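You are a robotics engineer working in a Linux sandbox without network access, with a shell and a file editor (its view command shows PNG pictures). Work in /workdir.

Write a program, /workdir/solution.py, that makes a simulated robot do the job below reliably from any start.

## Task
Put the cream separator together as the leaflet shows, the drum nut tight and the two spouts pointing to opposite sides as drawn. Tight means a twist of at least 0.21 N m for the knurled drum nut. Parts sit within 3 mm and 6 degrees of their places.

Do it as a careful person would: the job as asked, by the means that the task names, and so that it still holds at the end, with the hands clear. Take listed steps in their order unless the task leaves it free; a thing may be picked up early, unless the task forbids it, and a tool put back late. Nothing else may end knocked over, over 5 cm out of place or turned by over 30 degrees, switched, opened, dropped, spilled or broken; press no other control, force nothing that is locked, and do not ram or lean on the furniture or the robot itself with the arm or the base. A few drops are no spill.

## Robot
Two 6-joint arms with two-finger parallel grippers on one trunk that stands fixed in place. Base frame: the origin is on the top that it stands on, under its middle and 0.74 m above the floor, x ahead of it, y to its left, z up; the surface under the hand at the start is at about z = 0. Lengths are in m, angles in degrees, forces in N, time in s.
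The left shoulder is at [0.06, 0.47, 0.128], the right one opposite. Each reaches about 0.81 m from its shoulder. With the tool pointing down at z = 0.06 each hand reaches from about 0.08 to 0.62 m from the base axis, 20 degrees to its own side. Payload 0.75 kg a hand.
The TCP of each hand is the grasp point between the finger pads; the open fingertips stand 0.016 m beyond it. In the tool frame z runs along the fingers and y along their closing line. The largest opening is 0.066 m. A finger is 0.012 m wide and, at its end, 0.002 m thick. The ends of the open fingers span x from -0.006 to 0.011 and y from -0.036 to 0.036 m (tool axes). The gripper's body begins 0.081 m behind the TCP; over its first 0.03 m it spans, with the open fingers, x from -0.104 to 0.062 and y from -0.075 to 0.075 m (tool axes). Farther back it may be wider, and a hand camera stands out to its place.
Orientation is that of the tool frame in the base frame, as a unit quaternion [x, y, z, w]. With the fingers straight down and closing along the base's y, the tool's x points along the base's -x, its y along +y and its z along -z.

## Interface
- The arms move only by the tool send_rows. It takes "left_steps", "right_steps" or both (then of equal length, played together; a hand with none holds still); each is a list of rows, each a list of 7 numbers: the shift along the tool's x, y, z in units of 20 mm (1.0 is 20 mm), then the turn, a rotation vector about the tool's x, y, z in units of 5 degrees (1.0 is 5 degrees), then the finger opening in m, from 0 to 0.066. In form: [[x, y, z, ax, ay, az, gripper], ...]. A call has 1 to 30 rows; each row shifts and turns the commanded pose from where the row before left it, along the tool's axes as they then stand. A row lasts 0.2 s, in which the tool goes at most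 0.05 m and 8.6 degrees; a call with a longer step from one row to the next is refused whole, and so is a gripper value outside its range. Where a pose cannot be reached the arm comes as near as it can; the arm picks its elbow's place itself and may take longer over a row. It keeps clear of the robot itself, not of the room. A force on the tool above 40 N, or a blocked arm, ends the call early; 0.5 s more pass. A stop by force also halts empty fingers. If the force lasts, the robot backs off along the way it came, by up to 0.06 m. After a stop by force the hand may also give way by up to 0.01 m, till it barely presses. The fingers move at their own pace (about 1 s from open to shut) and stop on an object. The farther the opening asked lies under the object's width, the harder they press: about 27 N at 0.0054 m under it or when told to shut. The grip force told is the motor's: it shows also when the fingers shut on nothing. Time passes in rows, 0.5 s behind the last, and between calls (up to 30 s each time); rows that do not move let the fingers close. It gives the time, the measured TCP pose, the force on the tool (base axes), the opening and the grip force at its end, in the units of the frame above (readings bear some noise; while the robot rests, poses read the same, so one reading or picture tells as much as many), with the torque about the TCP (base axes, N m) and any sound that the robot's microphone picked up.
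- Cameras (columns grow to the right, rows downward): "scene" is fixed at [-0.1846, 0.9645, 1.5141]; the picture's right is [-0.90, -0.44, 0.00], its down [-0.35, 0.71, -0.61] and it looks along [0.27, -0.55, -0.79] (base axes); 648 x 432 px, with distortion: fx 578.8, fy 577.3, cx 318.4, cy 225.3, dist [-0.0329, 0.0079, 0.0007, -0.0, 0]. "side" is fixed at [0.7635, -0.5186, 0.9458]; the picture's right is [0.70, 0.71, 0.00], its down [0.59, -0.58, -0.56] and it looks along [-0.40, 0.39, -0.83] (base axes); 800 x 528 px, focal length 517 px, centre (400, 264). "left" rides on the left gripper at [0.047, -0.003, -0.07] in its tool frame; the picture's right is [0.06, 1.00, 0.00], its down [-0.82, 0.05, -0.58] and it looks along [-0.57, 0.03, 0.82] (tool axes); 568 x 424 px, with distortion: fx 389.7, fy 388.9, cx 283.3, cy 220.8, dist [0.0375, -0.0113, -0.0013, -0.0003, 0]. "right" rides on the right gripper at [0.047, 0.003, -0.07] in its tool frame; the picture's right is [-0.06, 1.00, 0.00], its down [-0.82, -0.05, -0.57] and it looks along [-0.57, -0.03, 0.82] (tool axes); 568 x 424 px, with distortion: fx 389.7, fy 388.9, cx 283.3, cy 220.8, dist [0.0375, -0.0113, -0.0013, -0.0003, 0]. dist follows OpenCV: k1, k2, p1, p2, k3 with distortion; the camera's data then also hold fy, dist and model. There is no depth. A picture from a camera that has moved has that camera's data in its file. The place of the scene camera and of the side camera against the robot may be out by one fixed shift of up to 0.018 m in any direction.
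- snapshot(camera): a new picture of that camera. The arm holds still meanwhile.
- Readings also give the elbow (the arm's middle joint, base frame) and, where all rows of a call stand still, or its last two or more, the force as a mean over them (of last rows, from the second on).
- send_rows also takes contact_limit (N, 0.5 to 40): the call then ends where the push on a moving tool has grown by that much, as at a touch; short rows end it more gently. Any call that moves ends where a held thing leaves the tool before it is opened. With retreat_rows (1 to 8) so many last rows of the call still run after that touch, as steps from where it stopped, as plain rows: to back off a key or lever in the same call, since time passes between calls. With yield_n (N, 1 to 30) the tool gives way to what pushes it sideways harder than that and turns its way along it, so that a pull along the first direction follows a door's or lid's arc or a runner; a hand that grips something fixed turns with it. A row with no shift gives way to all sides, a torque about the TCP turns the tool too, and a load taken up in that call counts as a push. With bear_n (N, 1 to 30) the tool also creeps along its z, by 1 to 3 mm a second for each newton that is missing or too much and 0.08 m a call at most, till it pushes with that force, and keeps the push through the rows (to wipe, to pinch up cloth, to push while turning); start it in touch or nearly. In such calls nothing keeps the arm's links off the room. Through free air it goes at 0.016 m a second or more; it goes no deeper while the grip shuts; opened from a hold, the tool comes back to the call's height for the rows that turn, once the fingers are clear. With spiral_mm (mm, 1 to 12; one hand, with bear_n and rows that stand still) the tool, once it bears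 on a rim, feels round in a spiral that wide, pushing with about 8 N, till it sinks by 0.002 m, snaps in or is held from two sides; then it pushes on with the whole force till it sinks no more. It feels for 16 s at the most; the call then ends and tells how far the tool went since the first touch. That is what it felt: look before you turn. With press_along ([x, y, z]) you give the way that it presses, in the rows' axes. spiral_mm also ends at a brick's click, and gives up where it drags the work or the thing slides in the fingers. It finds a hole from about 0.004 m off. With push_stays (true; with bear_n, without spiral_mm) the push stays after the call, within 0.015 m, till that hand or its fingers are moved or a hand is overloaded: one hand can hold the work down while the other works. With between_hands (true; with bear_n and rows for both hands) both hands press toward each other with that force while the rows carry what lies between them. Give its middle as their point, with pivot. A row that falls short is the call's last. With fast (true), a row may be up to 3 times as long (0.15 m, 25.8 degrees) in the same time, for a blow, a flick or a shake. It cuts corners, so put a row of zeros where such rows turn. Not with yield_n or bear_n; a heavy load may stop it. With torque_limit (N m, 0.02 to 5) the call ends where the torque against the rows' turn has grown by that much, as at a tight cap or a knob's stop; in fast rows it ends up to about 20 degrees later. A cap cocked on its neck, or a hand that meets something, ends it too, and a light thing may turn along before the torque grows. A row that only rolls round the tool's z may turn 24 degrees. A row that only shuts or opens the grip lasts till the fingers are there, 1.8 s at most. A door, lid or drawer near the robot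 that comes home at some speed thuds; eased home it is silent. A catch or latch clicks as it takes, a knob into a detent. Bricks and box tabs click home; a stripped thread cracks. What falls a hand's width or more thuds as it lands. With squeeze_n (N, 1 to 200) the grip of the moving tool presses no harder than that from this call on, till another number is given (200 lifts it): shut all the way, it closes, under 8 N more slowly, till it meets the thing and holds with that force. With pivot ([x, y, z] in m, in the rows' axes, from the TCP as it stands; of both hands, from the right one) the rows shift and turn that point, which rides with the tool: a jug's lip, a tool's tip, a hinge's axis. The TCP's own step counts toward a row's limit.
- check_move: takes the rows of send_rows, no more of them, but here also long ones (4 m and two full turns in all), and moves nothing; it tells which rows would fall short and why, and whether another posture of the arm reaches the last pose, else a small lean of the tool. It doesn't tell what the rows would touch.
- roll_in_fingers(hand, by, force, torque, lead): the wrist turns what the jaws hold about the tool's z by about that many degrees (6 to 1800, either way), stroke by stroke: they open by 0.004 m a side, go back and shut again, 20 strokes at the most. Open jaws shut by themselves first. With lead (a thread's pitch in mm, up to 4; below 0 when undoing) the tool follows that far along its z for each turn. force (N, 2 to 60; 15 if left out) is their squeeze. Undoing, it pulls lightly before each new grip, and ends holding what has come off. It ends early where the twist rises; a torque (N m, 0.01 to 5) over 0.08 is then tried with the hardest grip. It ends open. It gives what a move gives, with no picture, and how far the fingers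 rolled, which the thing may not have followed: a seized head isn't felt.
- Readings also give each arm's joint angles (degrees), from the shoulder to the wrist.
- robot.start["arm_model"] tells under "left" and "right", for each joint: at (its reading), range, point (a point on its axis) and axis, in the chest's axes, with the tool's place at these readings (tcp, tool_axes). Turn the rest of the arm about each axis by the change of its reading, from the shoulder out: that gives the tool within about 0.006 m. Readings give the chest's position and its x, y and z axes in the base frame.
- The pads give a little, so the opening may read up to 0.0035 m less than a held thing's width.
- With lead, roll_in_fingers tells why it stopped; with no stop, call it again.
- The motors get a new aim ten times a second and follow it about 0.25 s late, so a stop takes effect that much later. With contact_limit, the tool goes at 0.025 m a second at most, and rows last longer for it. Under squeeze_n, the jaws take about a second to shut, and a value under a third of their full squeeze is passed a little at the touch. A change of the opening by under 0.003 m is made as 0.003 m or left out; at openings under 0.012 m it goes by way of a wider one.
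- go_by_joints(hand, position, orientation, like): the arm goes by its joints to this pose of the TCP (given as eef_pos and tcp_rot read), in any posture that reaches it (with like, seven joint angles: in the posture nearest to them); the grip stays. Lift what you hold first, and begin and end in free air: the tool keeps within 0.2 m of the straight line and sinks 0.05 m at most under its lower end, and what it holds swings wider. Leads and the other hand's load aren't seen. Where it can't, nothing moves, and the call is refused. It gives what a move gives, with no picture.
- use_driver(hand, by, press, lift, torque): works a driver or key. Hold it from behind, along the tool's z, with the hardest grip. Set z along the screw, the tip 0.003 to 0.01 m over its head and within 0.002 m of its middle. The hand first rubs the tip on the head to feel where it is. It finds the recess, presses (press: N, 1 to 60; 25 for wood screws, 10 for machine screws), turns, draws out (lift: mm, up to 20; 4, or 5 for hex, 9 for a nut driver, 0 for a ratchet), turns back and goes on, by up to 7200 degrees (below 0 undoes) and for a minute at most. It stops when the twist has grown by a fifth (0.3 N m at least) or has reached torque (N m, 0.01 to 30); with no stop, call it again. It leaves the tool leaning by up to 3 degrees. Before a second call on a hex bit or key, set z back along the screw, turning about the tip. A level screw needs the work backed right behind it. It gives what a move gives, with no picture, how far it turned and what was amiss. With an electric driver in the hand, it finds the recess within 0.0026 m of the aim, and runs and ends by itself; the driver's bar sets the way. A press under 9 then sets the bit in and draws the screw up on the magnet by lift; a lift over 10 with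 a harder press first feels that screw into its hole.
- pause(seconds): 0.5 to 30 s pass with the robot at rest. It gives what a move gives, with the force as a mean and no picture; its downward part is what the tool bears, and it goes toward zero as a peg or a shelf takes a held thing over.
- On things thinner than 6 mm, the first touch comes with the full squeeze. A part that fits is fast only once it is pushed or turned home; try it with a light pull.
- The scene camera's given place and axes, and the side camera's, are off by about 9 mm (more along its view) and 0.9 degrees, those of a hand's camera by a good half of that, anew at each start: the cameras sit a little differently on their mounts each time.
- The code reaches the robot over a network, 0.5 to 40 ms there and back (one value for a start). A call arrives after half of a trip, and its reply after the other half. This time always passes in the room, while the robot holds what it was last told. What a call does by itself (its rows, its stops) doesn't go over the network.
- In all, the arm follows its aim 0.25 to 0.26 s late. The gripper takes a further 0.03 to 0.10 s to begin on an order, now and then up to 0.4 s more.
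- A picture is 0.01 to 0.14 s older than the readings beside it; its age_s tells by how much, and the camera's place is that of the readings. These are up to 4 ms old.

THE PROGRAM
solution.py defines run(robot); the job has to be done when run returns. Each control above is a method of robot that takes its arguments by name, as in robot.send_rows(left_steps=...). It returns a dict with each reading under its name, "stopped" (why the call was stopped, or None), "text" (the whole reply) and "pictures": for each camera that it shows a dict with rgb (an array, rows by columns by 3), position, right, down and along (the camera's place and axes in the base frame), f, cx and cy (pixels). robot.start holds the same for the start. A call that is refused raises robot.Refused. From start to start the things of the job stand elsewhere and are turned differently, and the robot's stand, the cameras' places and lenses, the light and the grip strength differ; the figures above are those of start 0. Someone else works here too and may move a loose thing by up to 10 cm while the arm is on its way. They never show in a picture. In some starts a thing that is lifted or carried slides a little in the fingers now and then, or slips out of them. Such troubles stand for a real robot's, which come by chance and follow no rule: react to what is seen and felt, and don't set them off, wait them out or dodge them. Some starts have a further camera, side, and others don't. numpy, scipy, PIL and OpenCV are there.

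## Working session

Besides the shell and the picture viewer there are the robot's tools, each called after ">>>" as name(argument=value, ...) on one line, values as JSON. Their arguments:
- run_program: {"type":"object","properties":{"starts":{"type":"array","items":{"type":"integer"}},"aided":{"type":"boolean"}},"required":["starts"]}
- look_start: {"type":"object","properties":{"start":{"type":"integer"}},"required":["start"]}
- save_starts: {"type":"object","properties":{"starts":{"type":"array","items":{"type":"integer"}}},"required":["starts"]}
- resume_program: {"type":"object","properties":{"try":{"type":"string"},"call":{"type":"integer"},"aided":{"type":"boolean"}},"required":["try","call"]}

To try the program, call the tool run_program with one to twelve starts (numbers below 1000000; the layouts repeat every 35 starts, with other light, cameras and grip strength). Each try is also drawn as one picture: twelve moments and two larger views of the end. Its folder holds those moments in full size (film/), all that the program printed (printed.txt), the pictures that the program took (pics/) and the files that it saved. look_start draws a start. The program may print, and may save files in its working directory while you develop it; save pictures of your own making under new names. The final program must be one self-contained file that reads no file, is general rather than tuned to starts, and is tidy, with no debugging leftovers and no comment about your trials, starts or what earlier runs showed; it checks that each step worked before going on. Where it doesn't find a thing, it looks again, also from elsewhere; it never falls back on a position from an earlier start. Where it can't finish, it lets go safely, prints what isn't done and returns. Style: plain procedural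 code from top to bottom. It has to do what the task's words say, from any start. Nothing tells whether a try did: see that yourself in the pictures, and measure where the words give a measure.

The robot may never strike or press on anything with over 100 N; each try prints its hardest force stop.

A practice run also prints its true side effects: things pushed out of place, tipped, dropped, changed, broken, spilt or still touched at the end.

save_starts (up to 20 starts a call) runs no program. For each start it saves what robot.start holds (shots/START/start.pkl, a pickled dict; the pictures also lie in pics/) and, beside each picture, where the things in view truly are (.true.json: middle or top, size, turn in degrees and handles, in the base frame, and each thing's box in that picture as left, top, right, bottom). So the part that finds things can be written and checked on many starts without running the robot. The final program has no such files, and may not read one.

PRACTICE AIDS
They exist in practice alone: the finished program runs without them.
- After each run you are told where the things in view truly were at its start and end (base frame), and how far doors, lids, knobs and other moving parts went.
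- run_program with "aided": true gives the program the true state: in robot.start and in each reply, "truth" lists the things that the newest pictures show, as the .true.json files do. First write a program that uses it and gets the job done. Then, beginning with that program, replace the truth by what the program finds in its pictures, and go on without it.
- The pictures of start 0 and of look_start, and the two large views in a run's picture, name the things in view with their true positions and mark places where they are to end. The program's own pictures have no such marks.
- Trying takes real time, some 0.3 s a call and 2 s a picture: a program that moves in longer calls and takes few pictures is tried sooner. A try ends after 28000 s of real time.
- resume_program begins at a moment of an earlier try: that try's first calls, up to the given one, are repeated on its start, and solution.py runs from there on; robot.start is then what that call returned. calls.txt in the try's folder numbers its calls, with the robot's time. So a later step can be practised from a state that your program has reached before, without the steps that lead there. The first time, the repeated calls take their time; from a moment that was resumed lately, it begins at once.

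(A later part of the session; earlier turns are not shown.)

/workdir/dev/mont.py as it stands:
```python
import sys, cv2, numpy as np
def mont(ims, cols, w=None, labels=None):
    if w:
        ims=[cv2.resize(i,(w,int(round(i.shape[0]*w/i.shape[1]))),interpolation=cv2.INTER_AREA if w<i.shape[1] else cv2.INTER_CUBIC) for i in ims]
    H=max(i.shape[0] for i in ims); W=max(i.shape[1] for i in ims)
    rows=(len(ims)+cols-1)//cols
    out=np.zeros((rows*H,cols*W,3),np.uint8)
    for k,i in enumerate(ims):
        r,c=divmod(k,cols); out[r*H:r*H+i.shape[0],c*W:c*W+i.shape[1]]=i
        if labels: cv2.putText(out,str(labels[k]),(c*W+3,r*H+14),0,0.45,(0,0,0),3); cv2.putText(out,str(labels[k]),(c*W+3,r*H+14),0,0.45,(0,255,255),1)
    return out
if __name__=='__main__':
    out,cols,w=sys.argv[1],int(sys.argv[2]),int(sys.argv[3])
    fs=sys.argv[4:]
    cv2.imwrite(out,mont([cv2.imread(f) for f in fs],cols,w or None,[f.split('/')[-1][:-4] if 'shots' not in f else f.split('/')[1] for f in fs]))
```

View /workdir/dev/v/a.png

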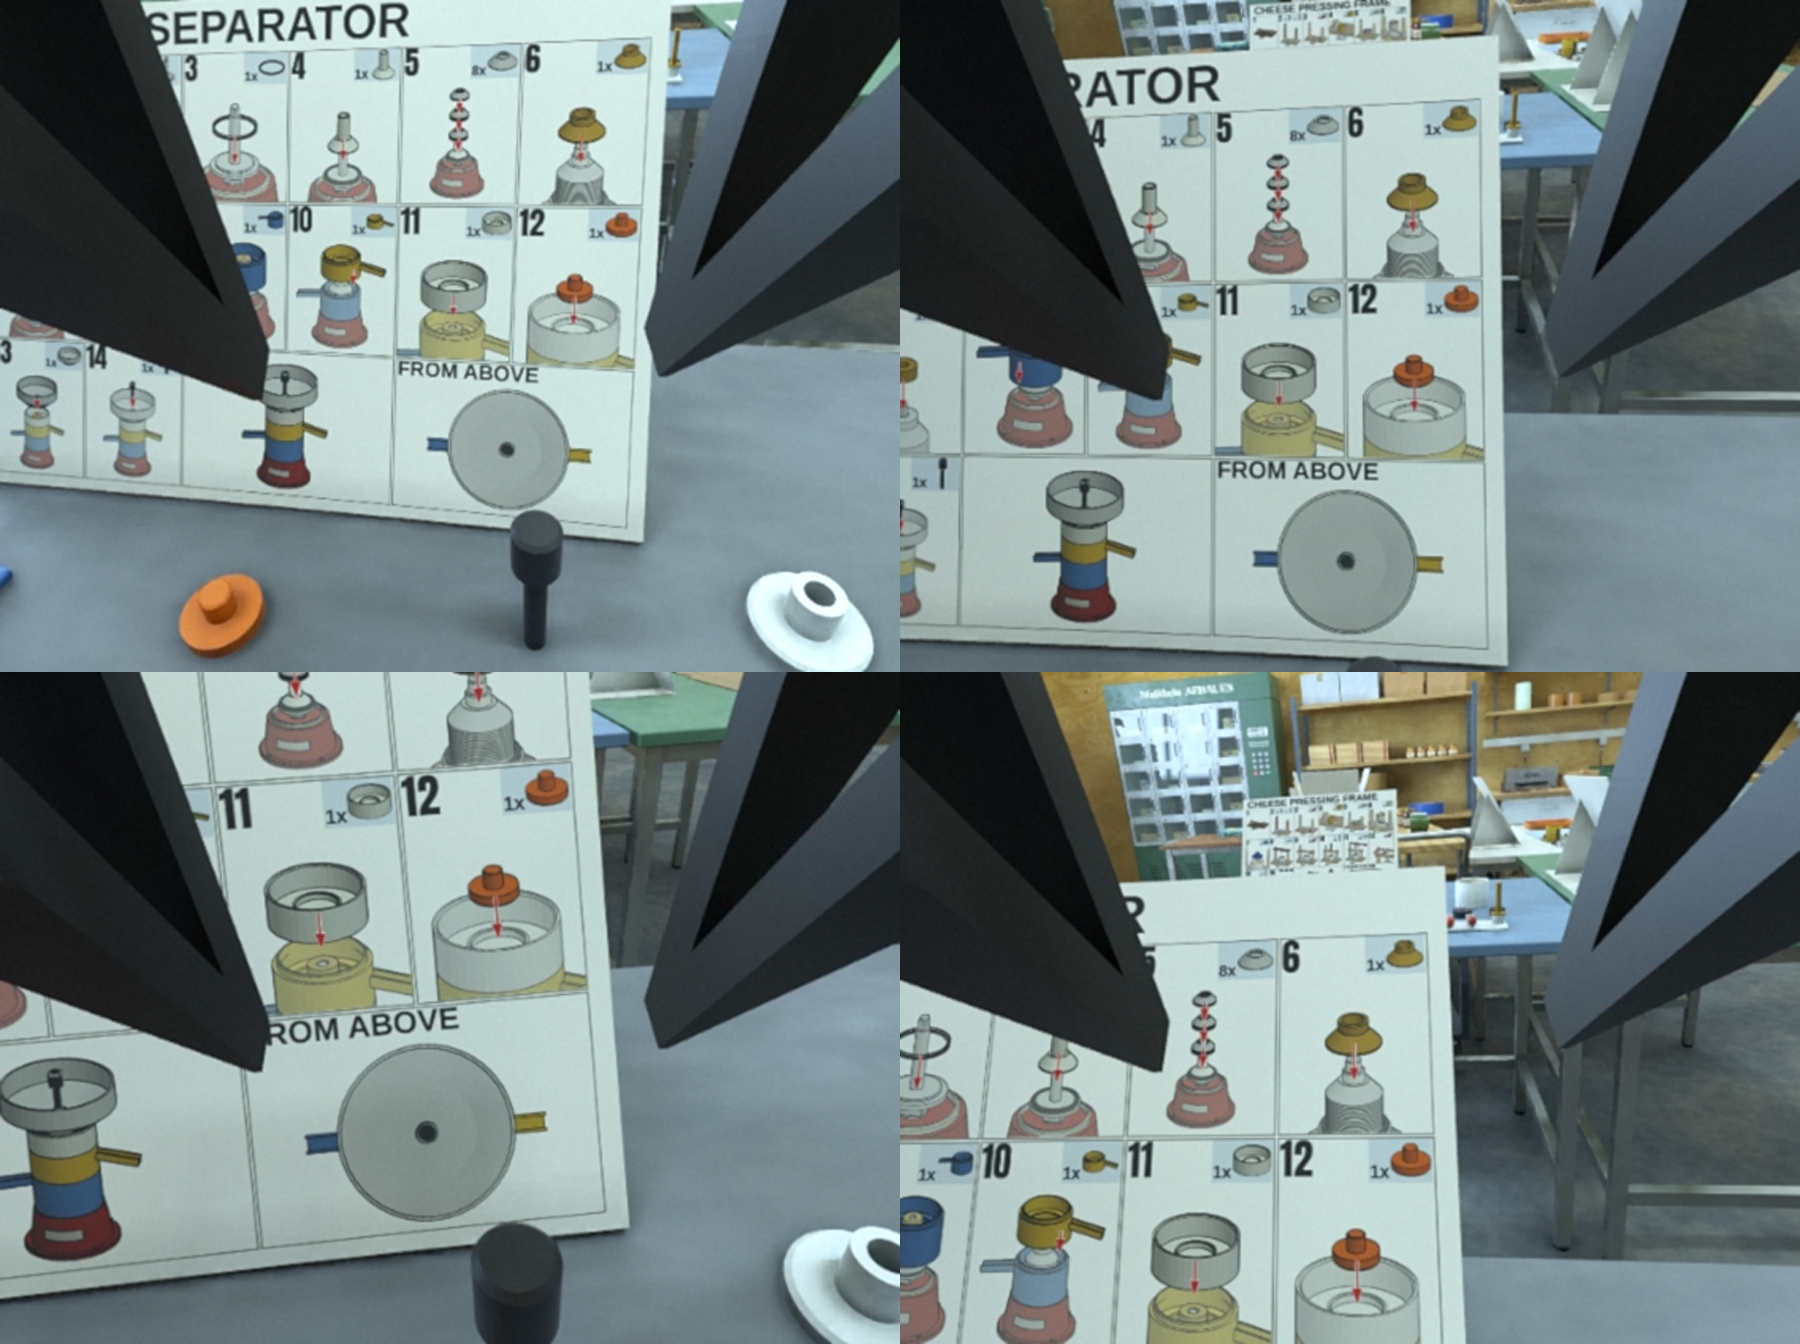

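View /workdir/dev/v/b.png

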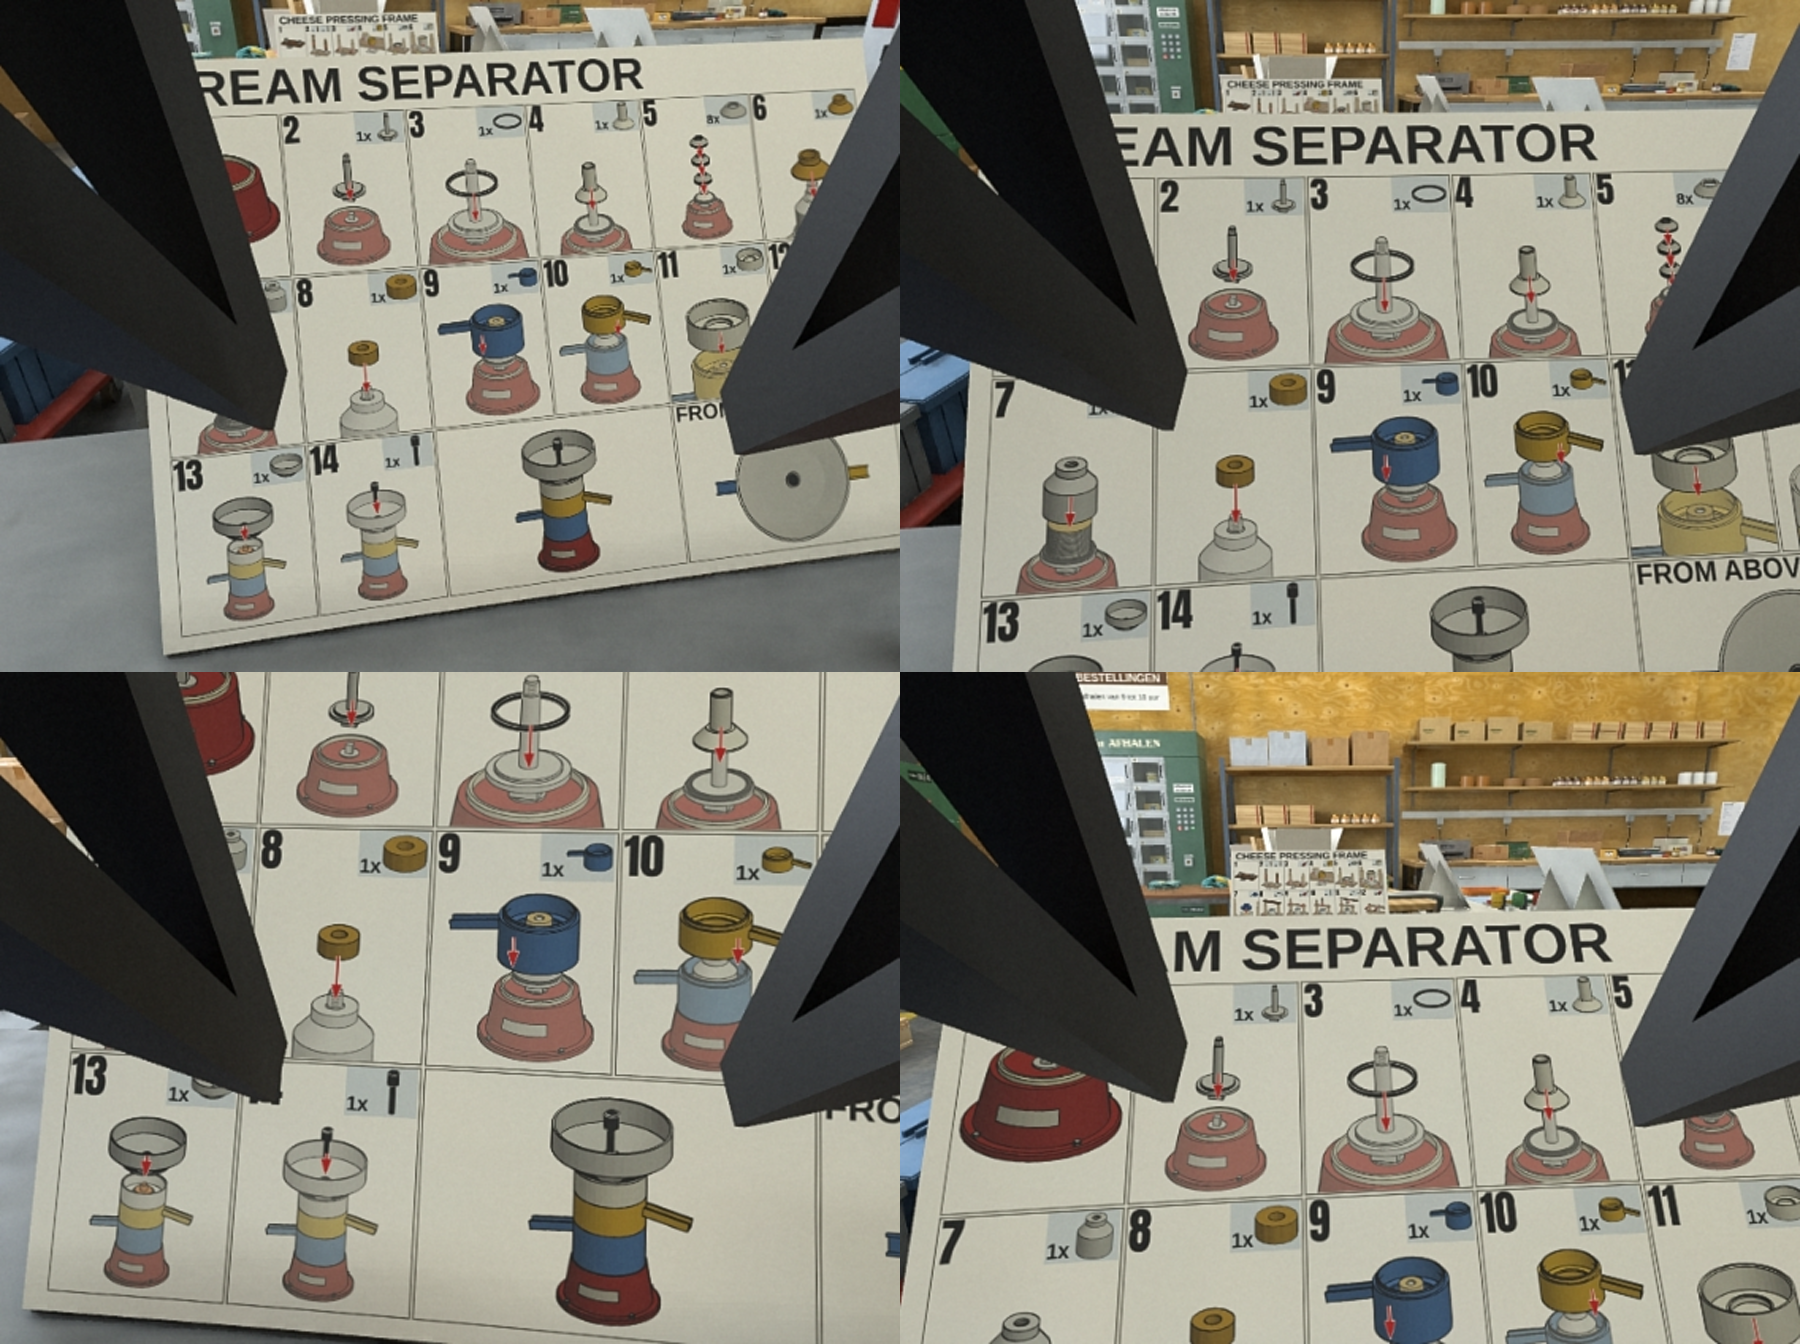

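```bash
cd /workdir; cat > dev/kin.py <<'EOF'
import numpy as np, cv2, pickle, time
from scipy.spatial.transform import Rotation as Rot
UPPER=np.array([0.06,0,0.3]); FORE=0.3; HAND=0.1997
SH={'left':np.array([0.06,0.47,0.128]),'right':np.array([0.06,-0.47,0.128])}
def rx(a): c,s=np.cos(a),np.sin(a); return np.array([[1,0,0],[0,c,-s],[0,s,c]])
def ry(a): c,s=np.cos(a),np.sin(a); return np.array([[c,0,s],[0,1,0],[-s,0,c]])
def rz(a): c,s=np.cos(a),np.sin(a); return np.array([[c,-s,0],[s,c,0],[0,0,1]])
rad=np.radians; deg=np.degrees
def fk(h,q):
    A=rz(q[0])@ry(q[1]); e=SH[h]+A@UPPER
    B=A@ry(q[2]); w=e+B[:,2]*FORE
    R=B@rz(q[3])@ry(q[4])@rz(q[5])
    return w+R[:,2]*HAND,R
def ik(h,p,R):
    w=p-R[:,2]*HAND-SH[h]
    q0=np.arctan2(w[1],w[0]); r=np.hypot(w[0],w[1]); d=np.hypot(r,w[2]); L=np.linalg.norm(UPPER); b=np.arctan2(UPPER[0],UPPER[2])
    c=(d*d-L*L-FORE**2)/(2*L*FORE)
    if abs(c)>1: return None
    e=np.arccos(c)
    a=np.arctan2(r,w[2])-np.arctan2(FORE*np.sin(e),L+FORE*c)
    q1=a-b; q2=e+b
    W=(rz(q0)@ry(q1+q2)).T@R
    return np.array([q0,q1,q2,np.arctan2(W[1,2],W[0,2]),np.arccos(np.clip(W[2,2],-1,1)),np.arctan2(W[2,1],-W[2,0])])
def pose(r,h): return np.array(r[h+'_eef_pos']),Rot.from_quat(r[h+'_tcp_rot']).as_matrix()
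def joints(r,h):
    q=rad(np.array(r[h+'_joint angles']))[[0,1,3,4,5,6]]
    return q*np.array([-1,1,1,-1,1,-1]) if h=='left' else q
def ori(yaw,tilt=0): return rz(rad(yaw))@ry(rad(180-tilt))
def rows(p0,R0,p1,R1,g,step=0.04,ang=8):
    rv=Rot.from_matrix(R0.T@R1).as_rotvec()
    n=int(max(1,np.ceil(np.linalg.norm(p1-p0)/step),np.ceil(np.degrees(np.linalg.norm(rv))/ang)))
    out=[];R=R0
    for i in range(n):
        out.append([float(v) for v in list(R.T@(p1-p0)/n/0.02)+list(np.degrees(rv)/n/5)+[g]]); R=R@Rot.from_rotvec(rv/n).as_matrix()
    return out
EOF
cat > dev/exp1.py <<'EOF'
def run(robot):
    r=robot.start
    cmd={h:pose(r,h) for h in('left','right')}
    log=[]
    def go(h,p,R,g=0.066,tag='',still=0):
        p=np.array(p,float)
        q=ik(h,p,R)
        if q is None or q[4]>rad(123) or q[2]<rad(20) or abs(q[5])>rad(170): print('skip',h,p,tag); return None
        rs=rows(*cmd[h],p,R,g)+[[0,0,0,0,0,0,g]]*still
        for i in range(0,len(rs),30): r=robot.send_rows(**{h+'_steps':rs[i:i+30]})
        cmd[h]=(p,R)
        log.append(dict(kind='move',h=h,p=p,R=R,tag=tag,r={k:v for k,v in r.items() if k not in('pictures','text')}))
        return r
    def snap(h,tag=''):
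        r=robot.snapshot(camera=h)
        log.append(dict(kind='snap',h=h,tag=tag,pic=r['pictures'][h]))
    def view(h,xyz,yaw,tilt,d,tag):
        R=ori(yaw,tilt)
        a=R@np.array([-0.57,0,0.82]); c=np.array(xyz)-a*d-R@np.array([0.82,0,0.57])*d*0.15
        p=c-R@np.array([0.047,0,-0.07])
        if go(h,p,R,tag=tag,still=1): snap(h,tag)
    go('left',[0.25,0.35,0.25],ori(0))
    things=dict(base=(0.375,-0.035,0.07),bottom=(0.163,-0.176,0.05),seal=(0.247,0.019,0.018),dist=(0.261,-0.11,0.027),skim=(0.407,-0.233,0.034),cream=(0.265,-0.467,0.027),chamber=(0.078,-0.301,0.02),
        white=(0.55,-0.30,0.01),tap=(0.52,-0.125,0.03),float=(0.53,0.0,0.01),bowl=(0.52,-0.56,0.03))
    for n,xyz in things.items():
        v=np.array(xyz)-SH['right']; yaw=deg(np.arctan2(v[1],v[0]))
        for dy,tilt,d in((0,0,0.24),(-50,10,0.27),(0,-20,0.2)):
            view('right',xyz,yaw+dy,tilt,d,n)
    go('right',[0.33,-0.08,0.2],ori(50,10))
    q0=ik('right',*cmd['right'])
    for k in [1]*6+[-1]*12+[1]*8:
        q0=q0+rad(0.25)*k*np.array([1,1,-1,1,1,1])
        go('right',*fk('right',q0),tag='step')
    go('right',[0.25,-0.35,0.25],ori(0))
    for n,xyz in dict(hood=(0.349,0.114,0.03),brass=(0.507,0.212,0.03),disc=(0.363,0.318,0.03),seal=(0.247,0.019,0.018),base=(0.375,-0.035,0.07)).items():
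        v=np.array(xyz)-SH['left']; yaw=deg(np.arctan2(v[1],v[0]))
        for dy,tilt,d in((0,0,0.22),(50,15,0.25),(0,-20,0.16)):
            view('left',xyz,yaw+dy,tilt,d,n)
    for g in (0.066,0.05,0.03,0.015,0.0):
        go('left',[0.2,0.3,0.2],ori(0),g,tag='grip',still=3); snap('left','grip')
    pickle.dump(log,open('log.pkl','wb'))
EOF
cat dev/kin.py dev/exp1.py > solution.py
python3 - <<'EOF'
import sys; sys.path.insert(0,'dev')
from kin import *
for s in range(4):
    d=pickle.load(open(f'shots/{s}/start.pkl','rb'))
    for h in('left','right'):
        p,R=pose(d,h); q=joints(d,h); p2,R2=fk(h,q)
        c=d['pictures'][h]; Rc=np.array([c['right'],c['down'],c['along']]).T
        print(h,np.round((p2-p)*1000,1),np.round(deg(ik(h,p,R)-q),2),np.round(R.T@(c['position']-p)*1000,1),np.round(R.T@Rc,3).T.tolist())
EOF
```

```text
left [-0.1 -0.2  0.4] [ 0.02 -0.05  0.14  0.04 -0.12  0.04] [ 47.8  -2.8 -70.7] [[0.062, 0.998, -0.001], [-0.817, 0.05, -0.574], [-0.573, 0.036, 0.819]]
right [ 0.3  0.5 -0.7] [ 0.03 -0.9   1.6  -0.12 -0.83  0.08] [ 47.5   3.  -70.5] [[-0.058, 0.998, -0.0], [-0.818, -0.048, -0.573], [-0.572, -0.033, 0.819]]
left [0.2 0.1 0.1] [-0.11 -0.11  0.15  0.14 -0.19 -0.08] [ 46.7  -2.1 -70.7] [[0.059, 0.998, 0.0], [-0.817, 0.048, -0.574], [-0.573, 0.033, 0.819]]
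right [-0.   0.1 -0.2] [ 0.03 -0.12  0.13 -0.08 -0.15  0.11] [ 47.1   3.3 -70.3] [[-0.06, 0.998, 0.0], [-0.817, -0.049, -0.575], [-0.574, -0.035, 0.818]]
left [-0.1 -0.4  0.3] [ 0.07 -0.01  0.08  0.02  0.   -0.  ] [ 46.8  -3.1 -70.2] [[0.06, 0.998, 0.001], [-0.817, 0.049, -0.575], [-0.574, 0.033, 0.818]]
right [-0.1  0.4 -0.4] [-0.03 -1.24  2.35  0.   -1.24  0.07] [ 46.9   3.  -70.4] [[-0.06, 0.998, 0.002], [-0.817, -0.048, -0.574], [-0.573, -0.036, 0.819]]
left [-0.  -0.1  0.2] [-0.02 -0.11  0.16  0.06 -0.18 -0.02] [ 46.8  -3.2 -70.6] [[0.06, 0.998, 0.001], [-0.818, 0.049, -0.574], [-0.573, 0.034, 0.819]]
right [ 0.1  0.  -0.5] [ 0.07 -0.14  0.14 -0.16 -0.13  0.04] [ 46.9   2.5 -70.5] [[-0.06, 0.998, 0.001], [-0.818, -0.048, -0.573], [-0.572, -0.036, 0.819]]
```

>>> run_program(starts=[0,35,70,105])

```text
start 0: the program ran to its end; ended at 119 s after 115 calls; force stops 0; side effects: none; picture: runs/006_start0/film.png
truly, at the start (base frame, m): drum bottom middle [0.163, -0.176, 0.05], turned 3.0 degrees; drum seal middle [0.247, 0.019, 0.018], turned -97.0 degrees; milk distributor middle [0.261, -0.11, 0.027], turned -168.0 degrees; cone disc middle [0.377, 0.397, 0.028], turned -100.0 degrees; cone disc middle [0.363, 0.318, 0.028], turned -100.0 degrees; cone disc middle [0.35, 0.239, 0.028], turned -100.0 degrees; cone disc middle [0.456, 0.383, 0.028], turned -100.0 degrees; cone disc middle [0.442, 0.304, 0.028], turned -100.0 degrees; cone disc middle [0.428, 0.225, 0.028], turned -100.0 degrees; cone disc middle [0.535, 0.369, 0.028], turned -100.0 degrees; cone disc middle [0.521, 0.29, 0.028], turned -100.0 degrees; brass top disc middle [0.507, 0.212, 0.032], turned -100.0 degrees; drum hood middle [0.349, 0.114, 0.031],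 turned 168.0 degrees; skim milk spout middle [0.407, -0.233, 0.034], turned -95.0 degrees; cream spout middle [0.265, -0.467, 0.027], turned -88.0 degrees; float chamber middle [0.078, -0.301, 0.019], turned 57.0 degrees
truly, at the end (base frame, m): drum bottom middle [0.163, -0.176, 0.05], turned 3.0 degrees; drum seal middle [0.247, 0.019, 0.018], turned -97.0 degrees; milk distributor middle [0.261, -0.11, 0.027], turned -168.0 degrees; cone disc middle [0.377, 0.397, 0.028], turned -100.0 degrees; cone disc middle [0.363, 0.318, 0.028], turned -100.0 degrees; cone disc middle [0.35, 0.239, 0.028], turned -100.0 degrees; cone disc middle [0.456, 0.383, 0.028], turned -100.0 degrees; cone disc middle [0.442, 0.304, 0.028], turned -100.0 degrees; cone disc middle [0.428, 0.225, 0.028], turned -100.0 degrees; cone disc middle [0.535, 0.369, 0.028], turned -100.0 degrees; cone disc middle [0.521, 0.29, 0.028], turned -100.0 degrees; brass top disc middle [0.507, 0.212, 0.032], turned -100.0 degrees; drum hood middle [0.349, 0.114, 0.031], turned 168.0 degrees; skim milk spout middle [0.407, -0.233, 0.034], turned -95.0 degrees; cream spout middle [0.265, -0.467, 0.027], turned -88.0 degrees; float chamber middle [0.078, -0.301, 0.019], turned 57.0 degrees
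skip right [ 0.37391817 -0.03649396  0.1889015 ] base
skip right [0.24634116 0.01727715 0.1369015 ] seal
skip right [ 0.54825737 -0.30060459  0.1289015 ] white
skip right [ 0.51852438 -0.12610672  0.1489015 ] tap
skip right [ 0.4873756 -0.0426244  0.15732  ] float
skip right [0.42752196 0.00896567 0.16903805] float
skip right [ 0.52869572 -0.00130428  0.1289015 ] float
skip left [0.50922516 0.21071568 0.10875052] brass
skip left [0.34782863 0.00856045 0.19921   ] base
skip left [ 0.37635974 -0.03717989  0.14875052] base

start 35: the program ran to its end; ended at 122 s after 115 calls; force stops 0; side effects: none; picture: runs/006_start35/film.png
truly, at the start (base frame, m): drum bottom middle [0.163, -0.176, 0.05], turned 3.0 degrees; drum seal middle [0.247, 0.019, 0.018], turned -97.0 degrees; milk distributor middle [0.261, -0.11, 0.027], turned -168.0 degrees; cone disc middle [0.377, 0.397, 0.028], turned -100.0 degrees; cone disc middle [0.363, 0.318, 0.028], turned -100.0 degrees; cone disc middle [0.35, 0.239, 0.028], turned -100.0 degrees; cone disc middle [0.456, 0.383, 0.028], turned -100.0 degrees; cone disc middle [0.442, 0.304, 0.028], turned -100.0 degrees; cone disc middle [0.428, 0.225, 0.028], turned -100.0 degrees; cone disc middle [0.535, 0.369, 0.028], turned -100.0 degrees; cone disc middle [0.521, 0.29, 0.028], turned -100.0 degrees; brass top disc middle [0.507, 0.212, 0.032], turned -100.0 degrees; drum hood middle [0.349, 0.114, 0.031], turned 168.0 degrees; skim milk spout middle [0.407, -0.233, 0.034], turned -95.0 degrees; cream spout middle [0.265, -0.467, 0.027], turned -88.0 degrees; float chamber middle [0.078, -0.301, 0.019], turned 57.0 degrees
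truly, at the end (base frame, m): drum bottom middle [0.163, -0.176, 0.05], turned 3.0 degrees; drum seal middle [0.247, 0.019, 0.018], turned -97.0 degrees; milk distributor middle [0.261, -0.11, 0.027], turned -168.0 degrees; cone disc middle [0.377, 0.397, 0.028], turned -100.0 degrees; cone disc middle [0.363, 0.318, 0.028], turned -100.0 degrees; cone disc middle [0.35, 0.239, 0.028], turned -100.0 degrees; cone disc middle [0.456, 0.383, 0.028], turned -100.0 degrees; cone disc middle [0.442, 0.304, 0.028], turned -100.0 degrees; cone disc middle [0.428, 0.225, 0.028], turned -100.0 degrees; cone disc middle [0.535, 0.369, 0.028], turned -100.0 degrees; cone disc middle [0.521, 0.29, 0.028], turned -100.0 degrees; brass top disc middle [0.507, 0.212, 0.032], turned -100.0 degrees; drum hood middle [0.349, 0.114, 0.031], turned 168.0 degrees; skim milk spout middle [0.407, -0.233, 0.034], turned -95.0 degrees; cream spout middle [0.265, -0.467, 0.027], turned -88.0 degrees; float chamber middle [0.078, -0.301, 0.019], turned 57.0 degrees
skip right [ 0.37391817 -0.03649396  0.1889015 ] base
skip right [0.24634116 0.01727715 0.1369015 ] seal
skip right [ 0.54825737 -0.30060459  0.1289015 ] white
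skip right [ 0.51852438 -0.12610672  0.1489015 ] tap
skip right [ 0.4873756 -0.0426244  0.15732  ] float
skip right [0.42752196 0.00896567 0.16903805] float
skip right [ 0.52869572 -0.00130428  0.1289015 ] float
skip left [0.50922516 0.21071568 0.10875052] brass
skip left [0.34782863 0.00856045 0.19921   ] base
skip left [ 0.37635974 -0.03717989  0.14875052] base

start 70: the program ran to its end; ended at 120 s after 115 calls; force stops 0; side effects: none; picture: runs/006_start70/film.png
truly, at the start (base frame, m): drum bottom middle [0.163, -0.176, 0.05], turned 3.0 degrees; drum seal middle [0.247, 0.019, 0.018], turned -97.0 degrees; milk distributor middle [0.261, -0.11, 0.027], turned -168.0 degrees; cone disc middle [0.377, 0.397, 0.028], turned -100.0 degrees; cone disc middle [0.363, 0.318, 0.028], turned -100.0 degrees; cone disc middle [0.35, 0.239, 0.028], turned -100.0 degrees; cone disc middle [0.456, 0.383, 0.028], turned -100.0 degrees; cone disc middle [0.442, 0.304, 0.028], turned -100.0 degrees; cone disc middle [0.428, 0.225, 0.028], turned -100.0 degrees; cone disc middle [0.535, 0.369, 0.028], turned -100.0 degrees; cone disc middle [0.521, 0.29, 0.028], turned -100.0 degrees; brass top disc middle [0.507, 0.212, 0.032], turned -100.0 degrees; drum hood middle [0.349, 0.114, 0.031], turned 168.0 degrees; skim milk spout middle [0.407, -0.233, 0.034], turned -95.0 degrees; cream spout middle [0.265, -0.467, 0.027], turned -88.0 degrees; float chamber middle [0.078, -0.301, 0.019], turned 57.0 degrees
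truly, at the end (base frame, m): drum bottom middle [0.163, -0.176, 0.05], turned 3.0 degrees; drum seal middle [0.247, 0.019, 0.018], turned -97.0 degrees; milk distributor middle [0.261, -0.11, 0.027], turned -168.0 degrees; cone disc middle [0.377, 0.397, 0.028], turned -100.0 degrees; cone disc middle [0.363, 0.318, 0.028], turned -100.0 degrees; cone disc middle [0.35, 0.239, 0.028], turned -100.0 degrees; cone disc middle [0.456, 0.383, 0.028], turned -100.0 degrees; cone disc middle [0.442, 0.304, 0.028], turned -100.0 degrees; cone disc middle [0.428, 0.225, 0.028], turned -100.0 degrees; cone disc middle [0.535, 0.369, 0.028], turned -100.0 degrees; cone disc middle [0.521, 0.29, 0.028], turned -100.0 degrees; brass top disc middle [0.507, 0.212, 0.032], turned -100.0 degrees; drum hood middle [0.349, 0.114, 0.031], turned 168.0 degrees; skim milk spout middle [0.407, -0.233, 0.034], turned -95.0 degrees; cream spout middle [0.265, -0.467, 0.027], turned -88.0 degrees; float chamber middle [0.078, -0.301, 0.019], turned 57.0 degrees
skip right [ 0.37391817 -0.03649396  0.1889015 ] base
skip right [0.24634116 0.01727715 0.1369015 ] seal
skip right [ 0.54825737 -0.30060459  0.1289015 ] white
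skip right [ 0.51852438 -0.12610672  0.1489015 ] tap
skip right [ 0.4873756 -0.0426244  0.15732  ] float
skip right [0.42752196 0.00896567 0.16903805] float
skip right [ 0.52869572 -0.00130428  0.1289015 ] float
skip left [0.50922516 0.21071568 0.10875052] brass
skip left [0.34782863 0.00856045 0.19921   ] base
skip left [ 0.37635974 -0.03717989  0.14875052] base

start 105: the program ran to its end; ended at 120 s after 115 calls; force stops 0; side effects: none; picture: runs/006_start105/film.png
truly, at the start (base frame, m): drum bottom middle [0.163, -0.176, 0.05], turned 3.0 degrees; drum seal middle [0.247, 0.019, 0.018], turned -97.0 degrees; milk distributor middle [0.261, -0.11, 0.027], turned -168.0 degrees; cone disc middle [0.377, 0.397, 0.028], turned -100.0 degrees; cone disc middle [0.363, 0.318, 0.028], turned -100.0 degrees; cone disc middle [0.35, 0.239, 0.028], turned -100.0 degrees; cone disc middle [0.456, 0.383, 0.028], turned -100.0 degrees; cone disc middle [0.442, 0.304, 0.028], turned -100.0 degrees; cone disc middle [0.428, 0.225, 0.028], turned -100.0 degrees; cone disc middle [0.535, 0.369, 0.028], turned -100.0 degrees; cone disc middle [0.521, 0.29, 0.028], turned -100.0 degrees; brass top disc middle [0.507, 0.212, 0.032], turned -100.0 degrees; drum hood middle [0.349, 0.114, 0.031], turned 168.0 degrees; skim milk spout middle [0.407, -0.233, 0.034], turned -95.0 degrees; cream spout middle [0.265, -0.467, 0.027], turned -88.0 degrees; float chamber middle [0.078, -0.301, 0.019], turned 57.0 degrees
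truly, at the end (base frame, m): drum bottom middle [0.163, -0.176, 0.05], turned 3.0 degrees; drum seal middle [0.247, 0.019, 0.018], turned -97.0 degrees; milk distributor middle [0.261, -0.11, 0.027], turned -168.0 degrees; cone disc middle [0.377, 0.397, 0.028], turned -100.0 degrees; cone disc middle [0.363, 0.318, 0.028], turned -100.0 degrees; cone disc middle [0.35, 0.239, 0.028], turned -100.0 degrees; cone disc middle [0.456, 0.383, 0.028], turned -100.0 degrees; cone disc middle [0.442, 0.304, 0.028], turned -100.0 degrees; cone disc middle [0.428, 0.225, 0.028], turned -100.0 degrees; cone disc middle [0.535, 0.369, 0.028], turned -100.0 degrees; cone disc middle [0.521, 0.29, 0.028], turned -100.0 degrees; brass top disc middle [0.507, 0.212, 0.032], turned -100.0 degrees; drum hood middle [0.349, 0.114, 0.031], turned 168.0 degrees; skim milk spout middle [0.407, -0.233, 0.034], turned -95.0 degrees; cream spout middle [0.265, -0.467, 0.027], turned -88.0 degrees; float chamber middle [0.078, -0.301, 0.019], turned 57.0 degrees
skip right [ 0.37391817 -0.03649396  0.1889015 ] base
skip right [0.24634116 0.01727715 0.1369015 ] seal
skip right [ 0.54825737 -0.30060459  0.1289015 ] white
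skip right [ 0.51852438 -0.12610672  0.1489015 ] tap
skip right [ 0.4873756 -0.0426244  0.15732  ] float
skip right [0.42752196 0.00896567 0.16903805] float
skip right [ 0.52869572 -0.00130428  0.1289015 ] float
skip left [0.50922516 0.21071568 0.10875052] brass
skip left [0.34782863 0.00856045 0.19921   ] base
skip left [ 0.37635974 -0.03717989  0.14875052] base
```

```bash
cd /workdir; ls -l --time-style=full-iso runs/*/log.pkl runs/*/solution.py
```

```text
-rw-r--r-- 1 agent agent     1879 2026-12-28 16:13:03.405000404 +0000 runs/004_start0/solution.py
-rw-r--r-- 1 agent agent     2244 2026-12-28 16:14:42.488760952 +0000 runs/005_start0/solution.py
-rw-r--r-- 1 agent agent 31175670 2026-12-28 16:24:34.667175117 +0000 runs/006_start0/log.pkl
-rw-r--r-- 1 agent agent     4031 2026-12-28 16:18:29.422038794 +0000 runs/006_start0/solution.py
-rw-r--r-- 1 agent agent 31175670 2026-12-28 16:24:42.347175354 +0000 runs/006_start105/log.pkl
-rw-r--r-- 1 agent agent     4031 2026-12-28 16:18:34.419893774 +0000 runs/006_start105/solution.py
-rw-r--r-- 1 agent agent 31175670 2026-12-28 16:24:47.155175503 +0000 runs/006_start35/log.pkl
-rw-r--r-- 1 agent agent     4031 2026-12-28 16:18:34.842395781 +0000 runs/006_start35/solution.py
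-rw-r--r-- 1 agent agent 31175670 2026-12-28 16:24:37.491175204 +0000 runs/006_start70/log.pkl
-rw-r--r-- 1 agent agent     4031 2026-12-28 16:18:29.089324172 +0000 runs/006_start70/solution.py
```

```bash
cd /workdir; python3 -c "
import cv2,sys,pickle
sys.path.insert(0,'dev')
from mont import mont
L=[l for l in pickle.load(open('runs/006_start0/log.pkl','rb')) if l['kind']=='snap']
ims=[cv2.rotate(l['pic']['rgb'][:,:,::-1],cv2.ROTATE_180) for l in L]; lab=[f'{i} '+l['tag'] for i,l in enumerate(L)]
print(lab)
for k in range(4): cv2.imwrite(f'dev/v/{k}.png',mont(ims[12*k:12*k+12],3,None,lab[12*k:]))"
```

```text
['0 base', '1 base', '2 bottom', '3 bottom', '4 bottom', '5 seal', '6 seal', '7 dist', '8 dist', '9 dist', '10 skim', '11 skim', '12 skim', '13 cream', '14 cream', '15 cream', '16 chamber', '17 chamber', '18 chamber', '19 white', '20 white', '21 tap', '22 tap', '23 bowl', '24 bowl', '25 bowl', '26 hood', '27 hood', '28 hood', '29 brass', '30 brass', '31 disc', '32 disc', '33 disc', '34 seal', '35 seal', '36 seal', '37 base', '38 grip', '39 grip', '40 grip', '41 grip', '42 grip']
```

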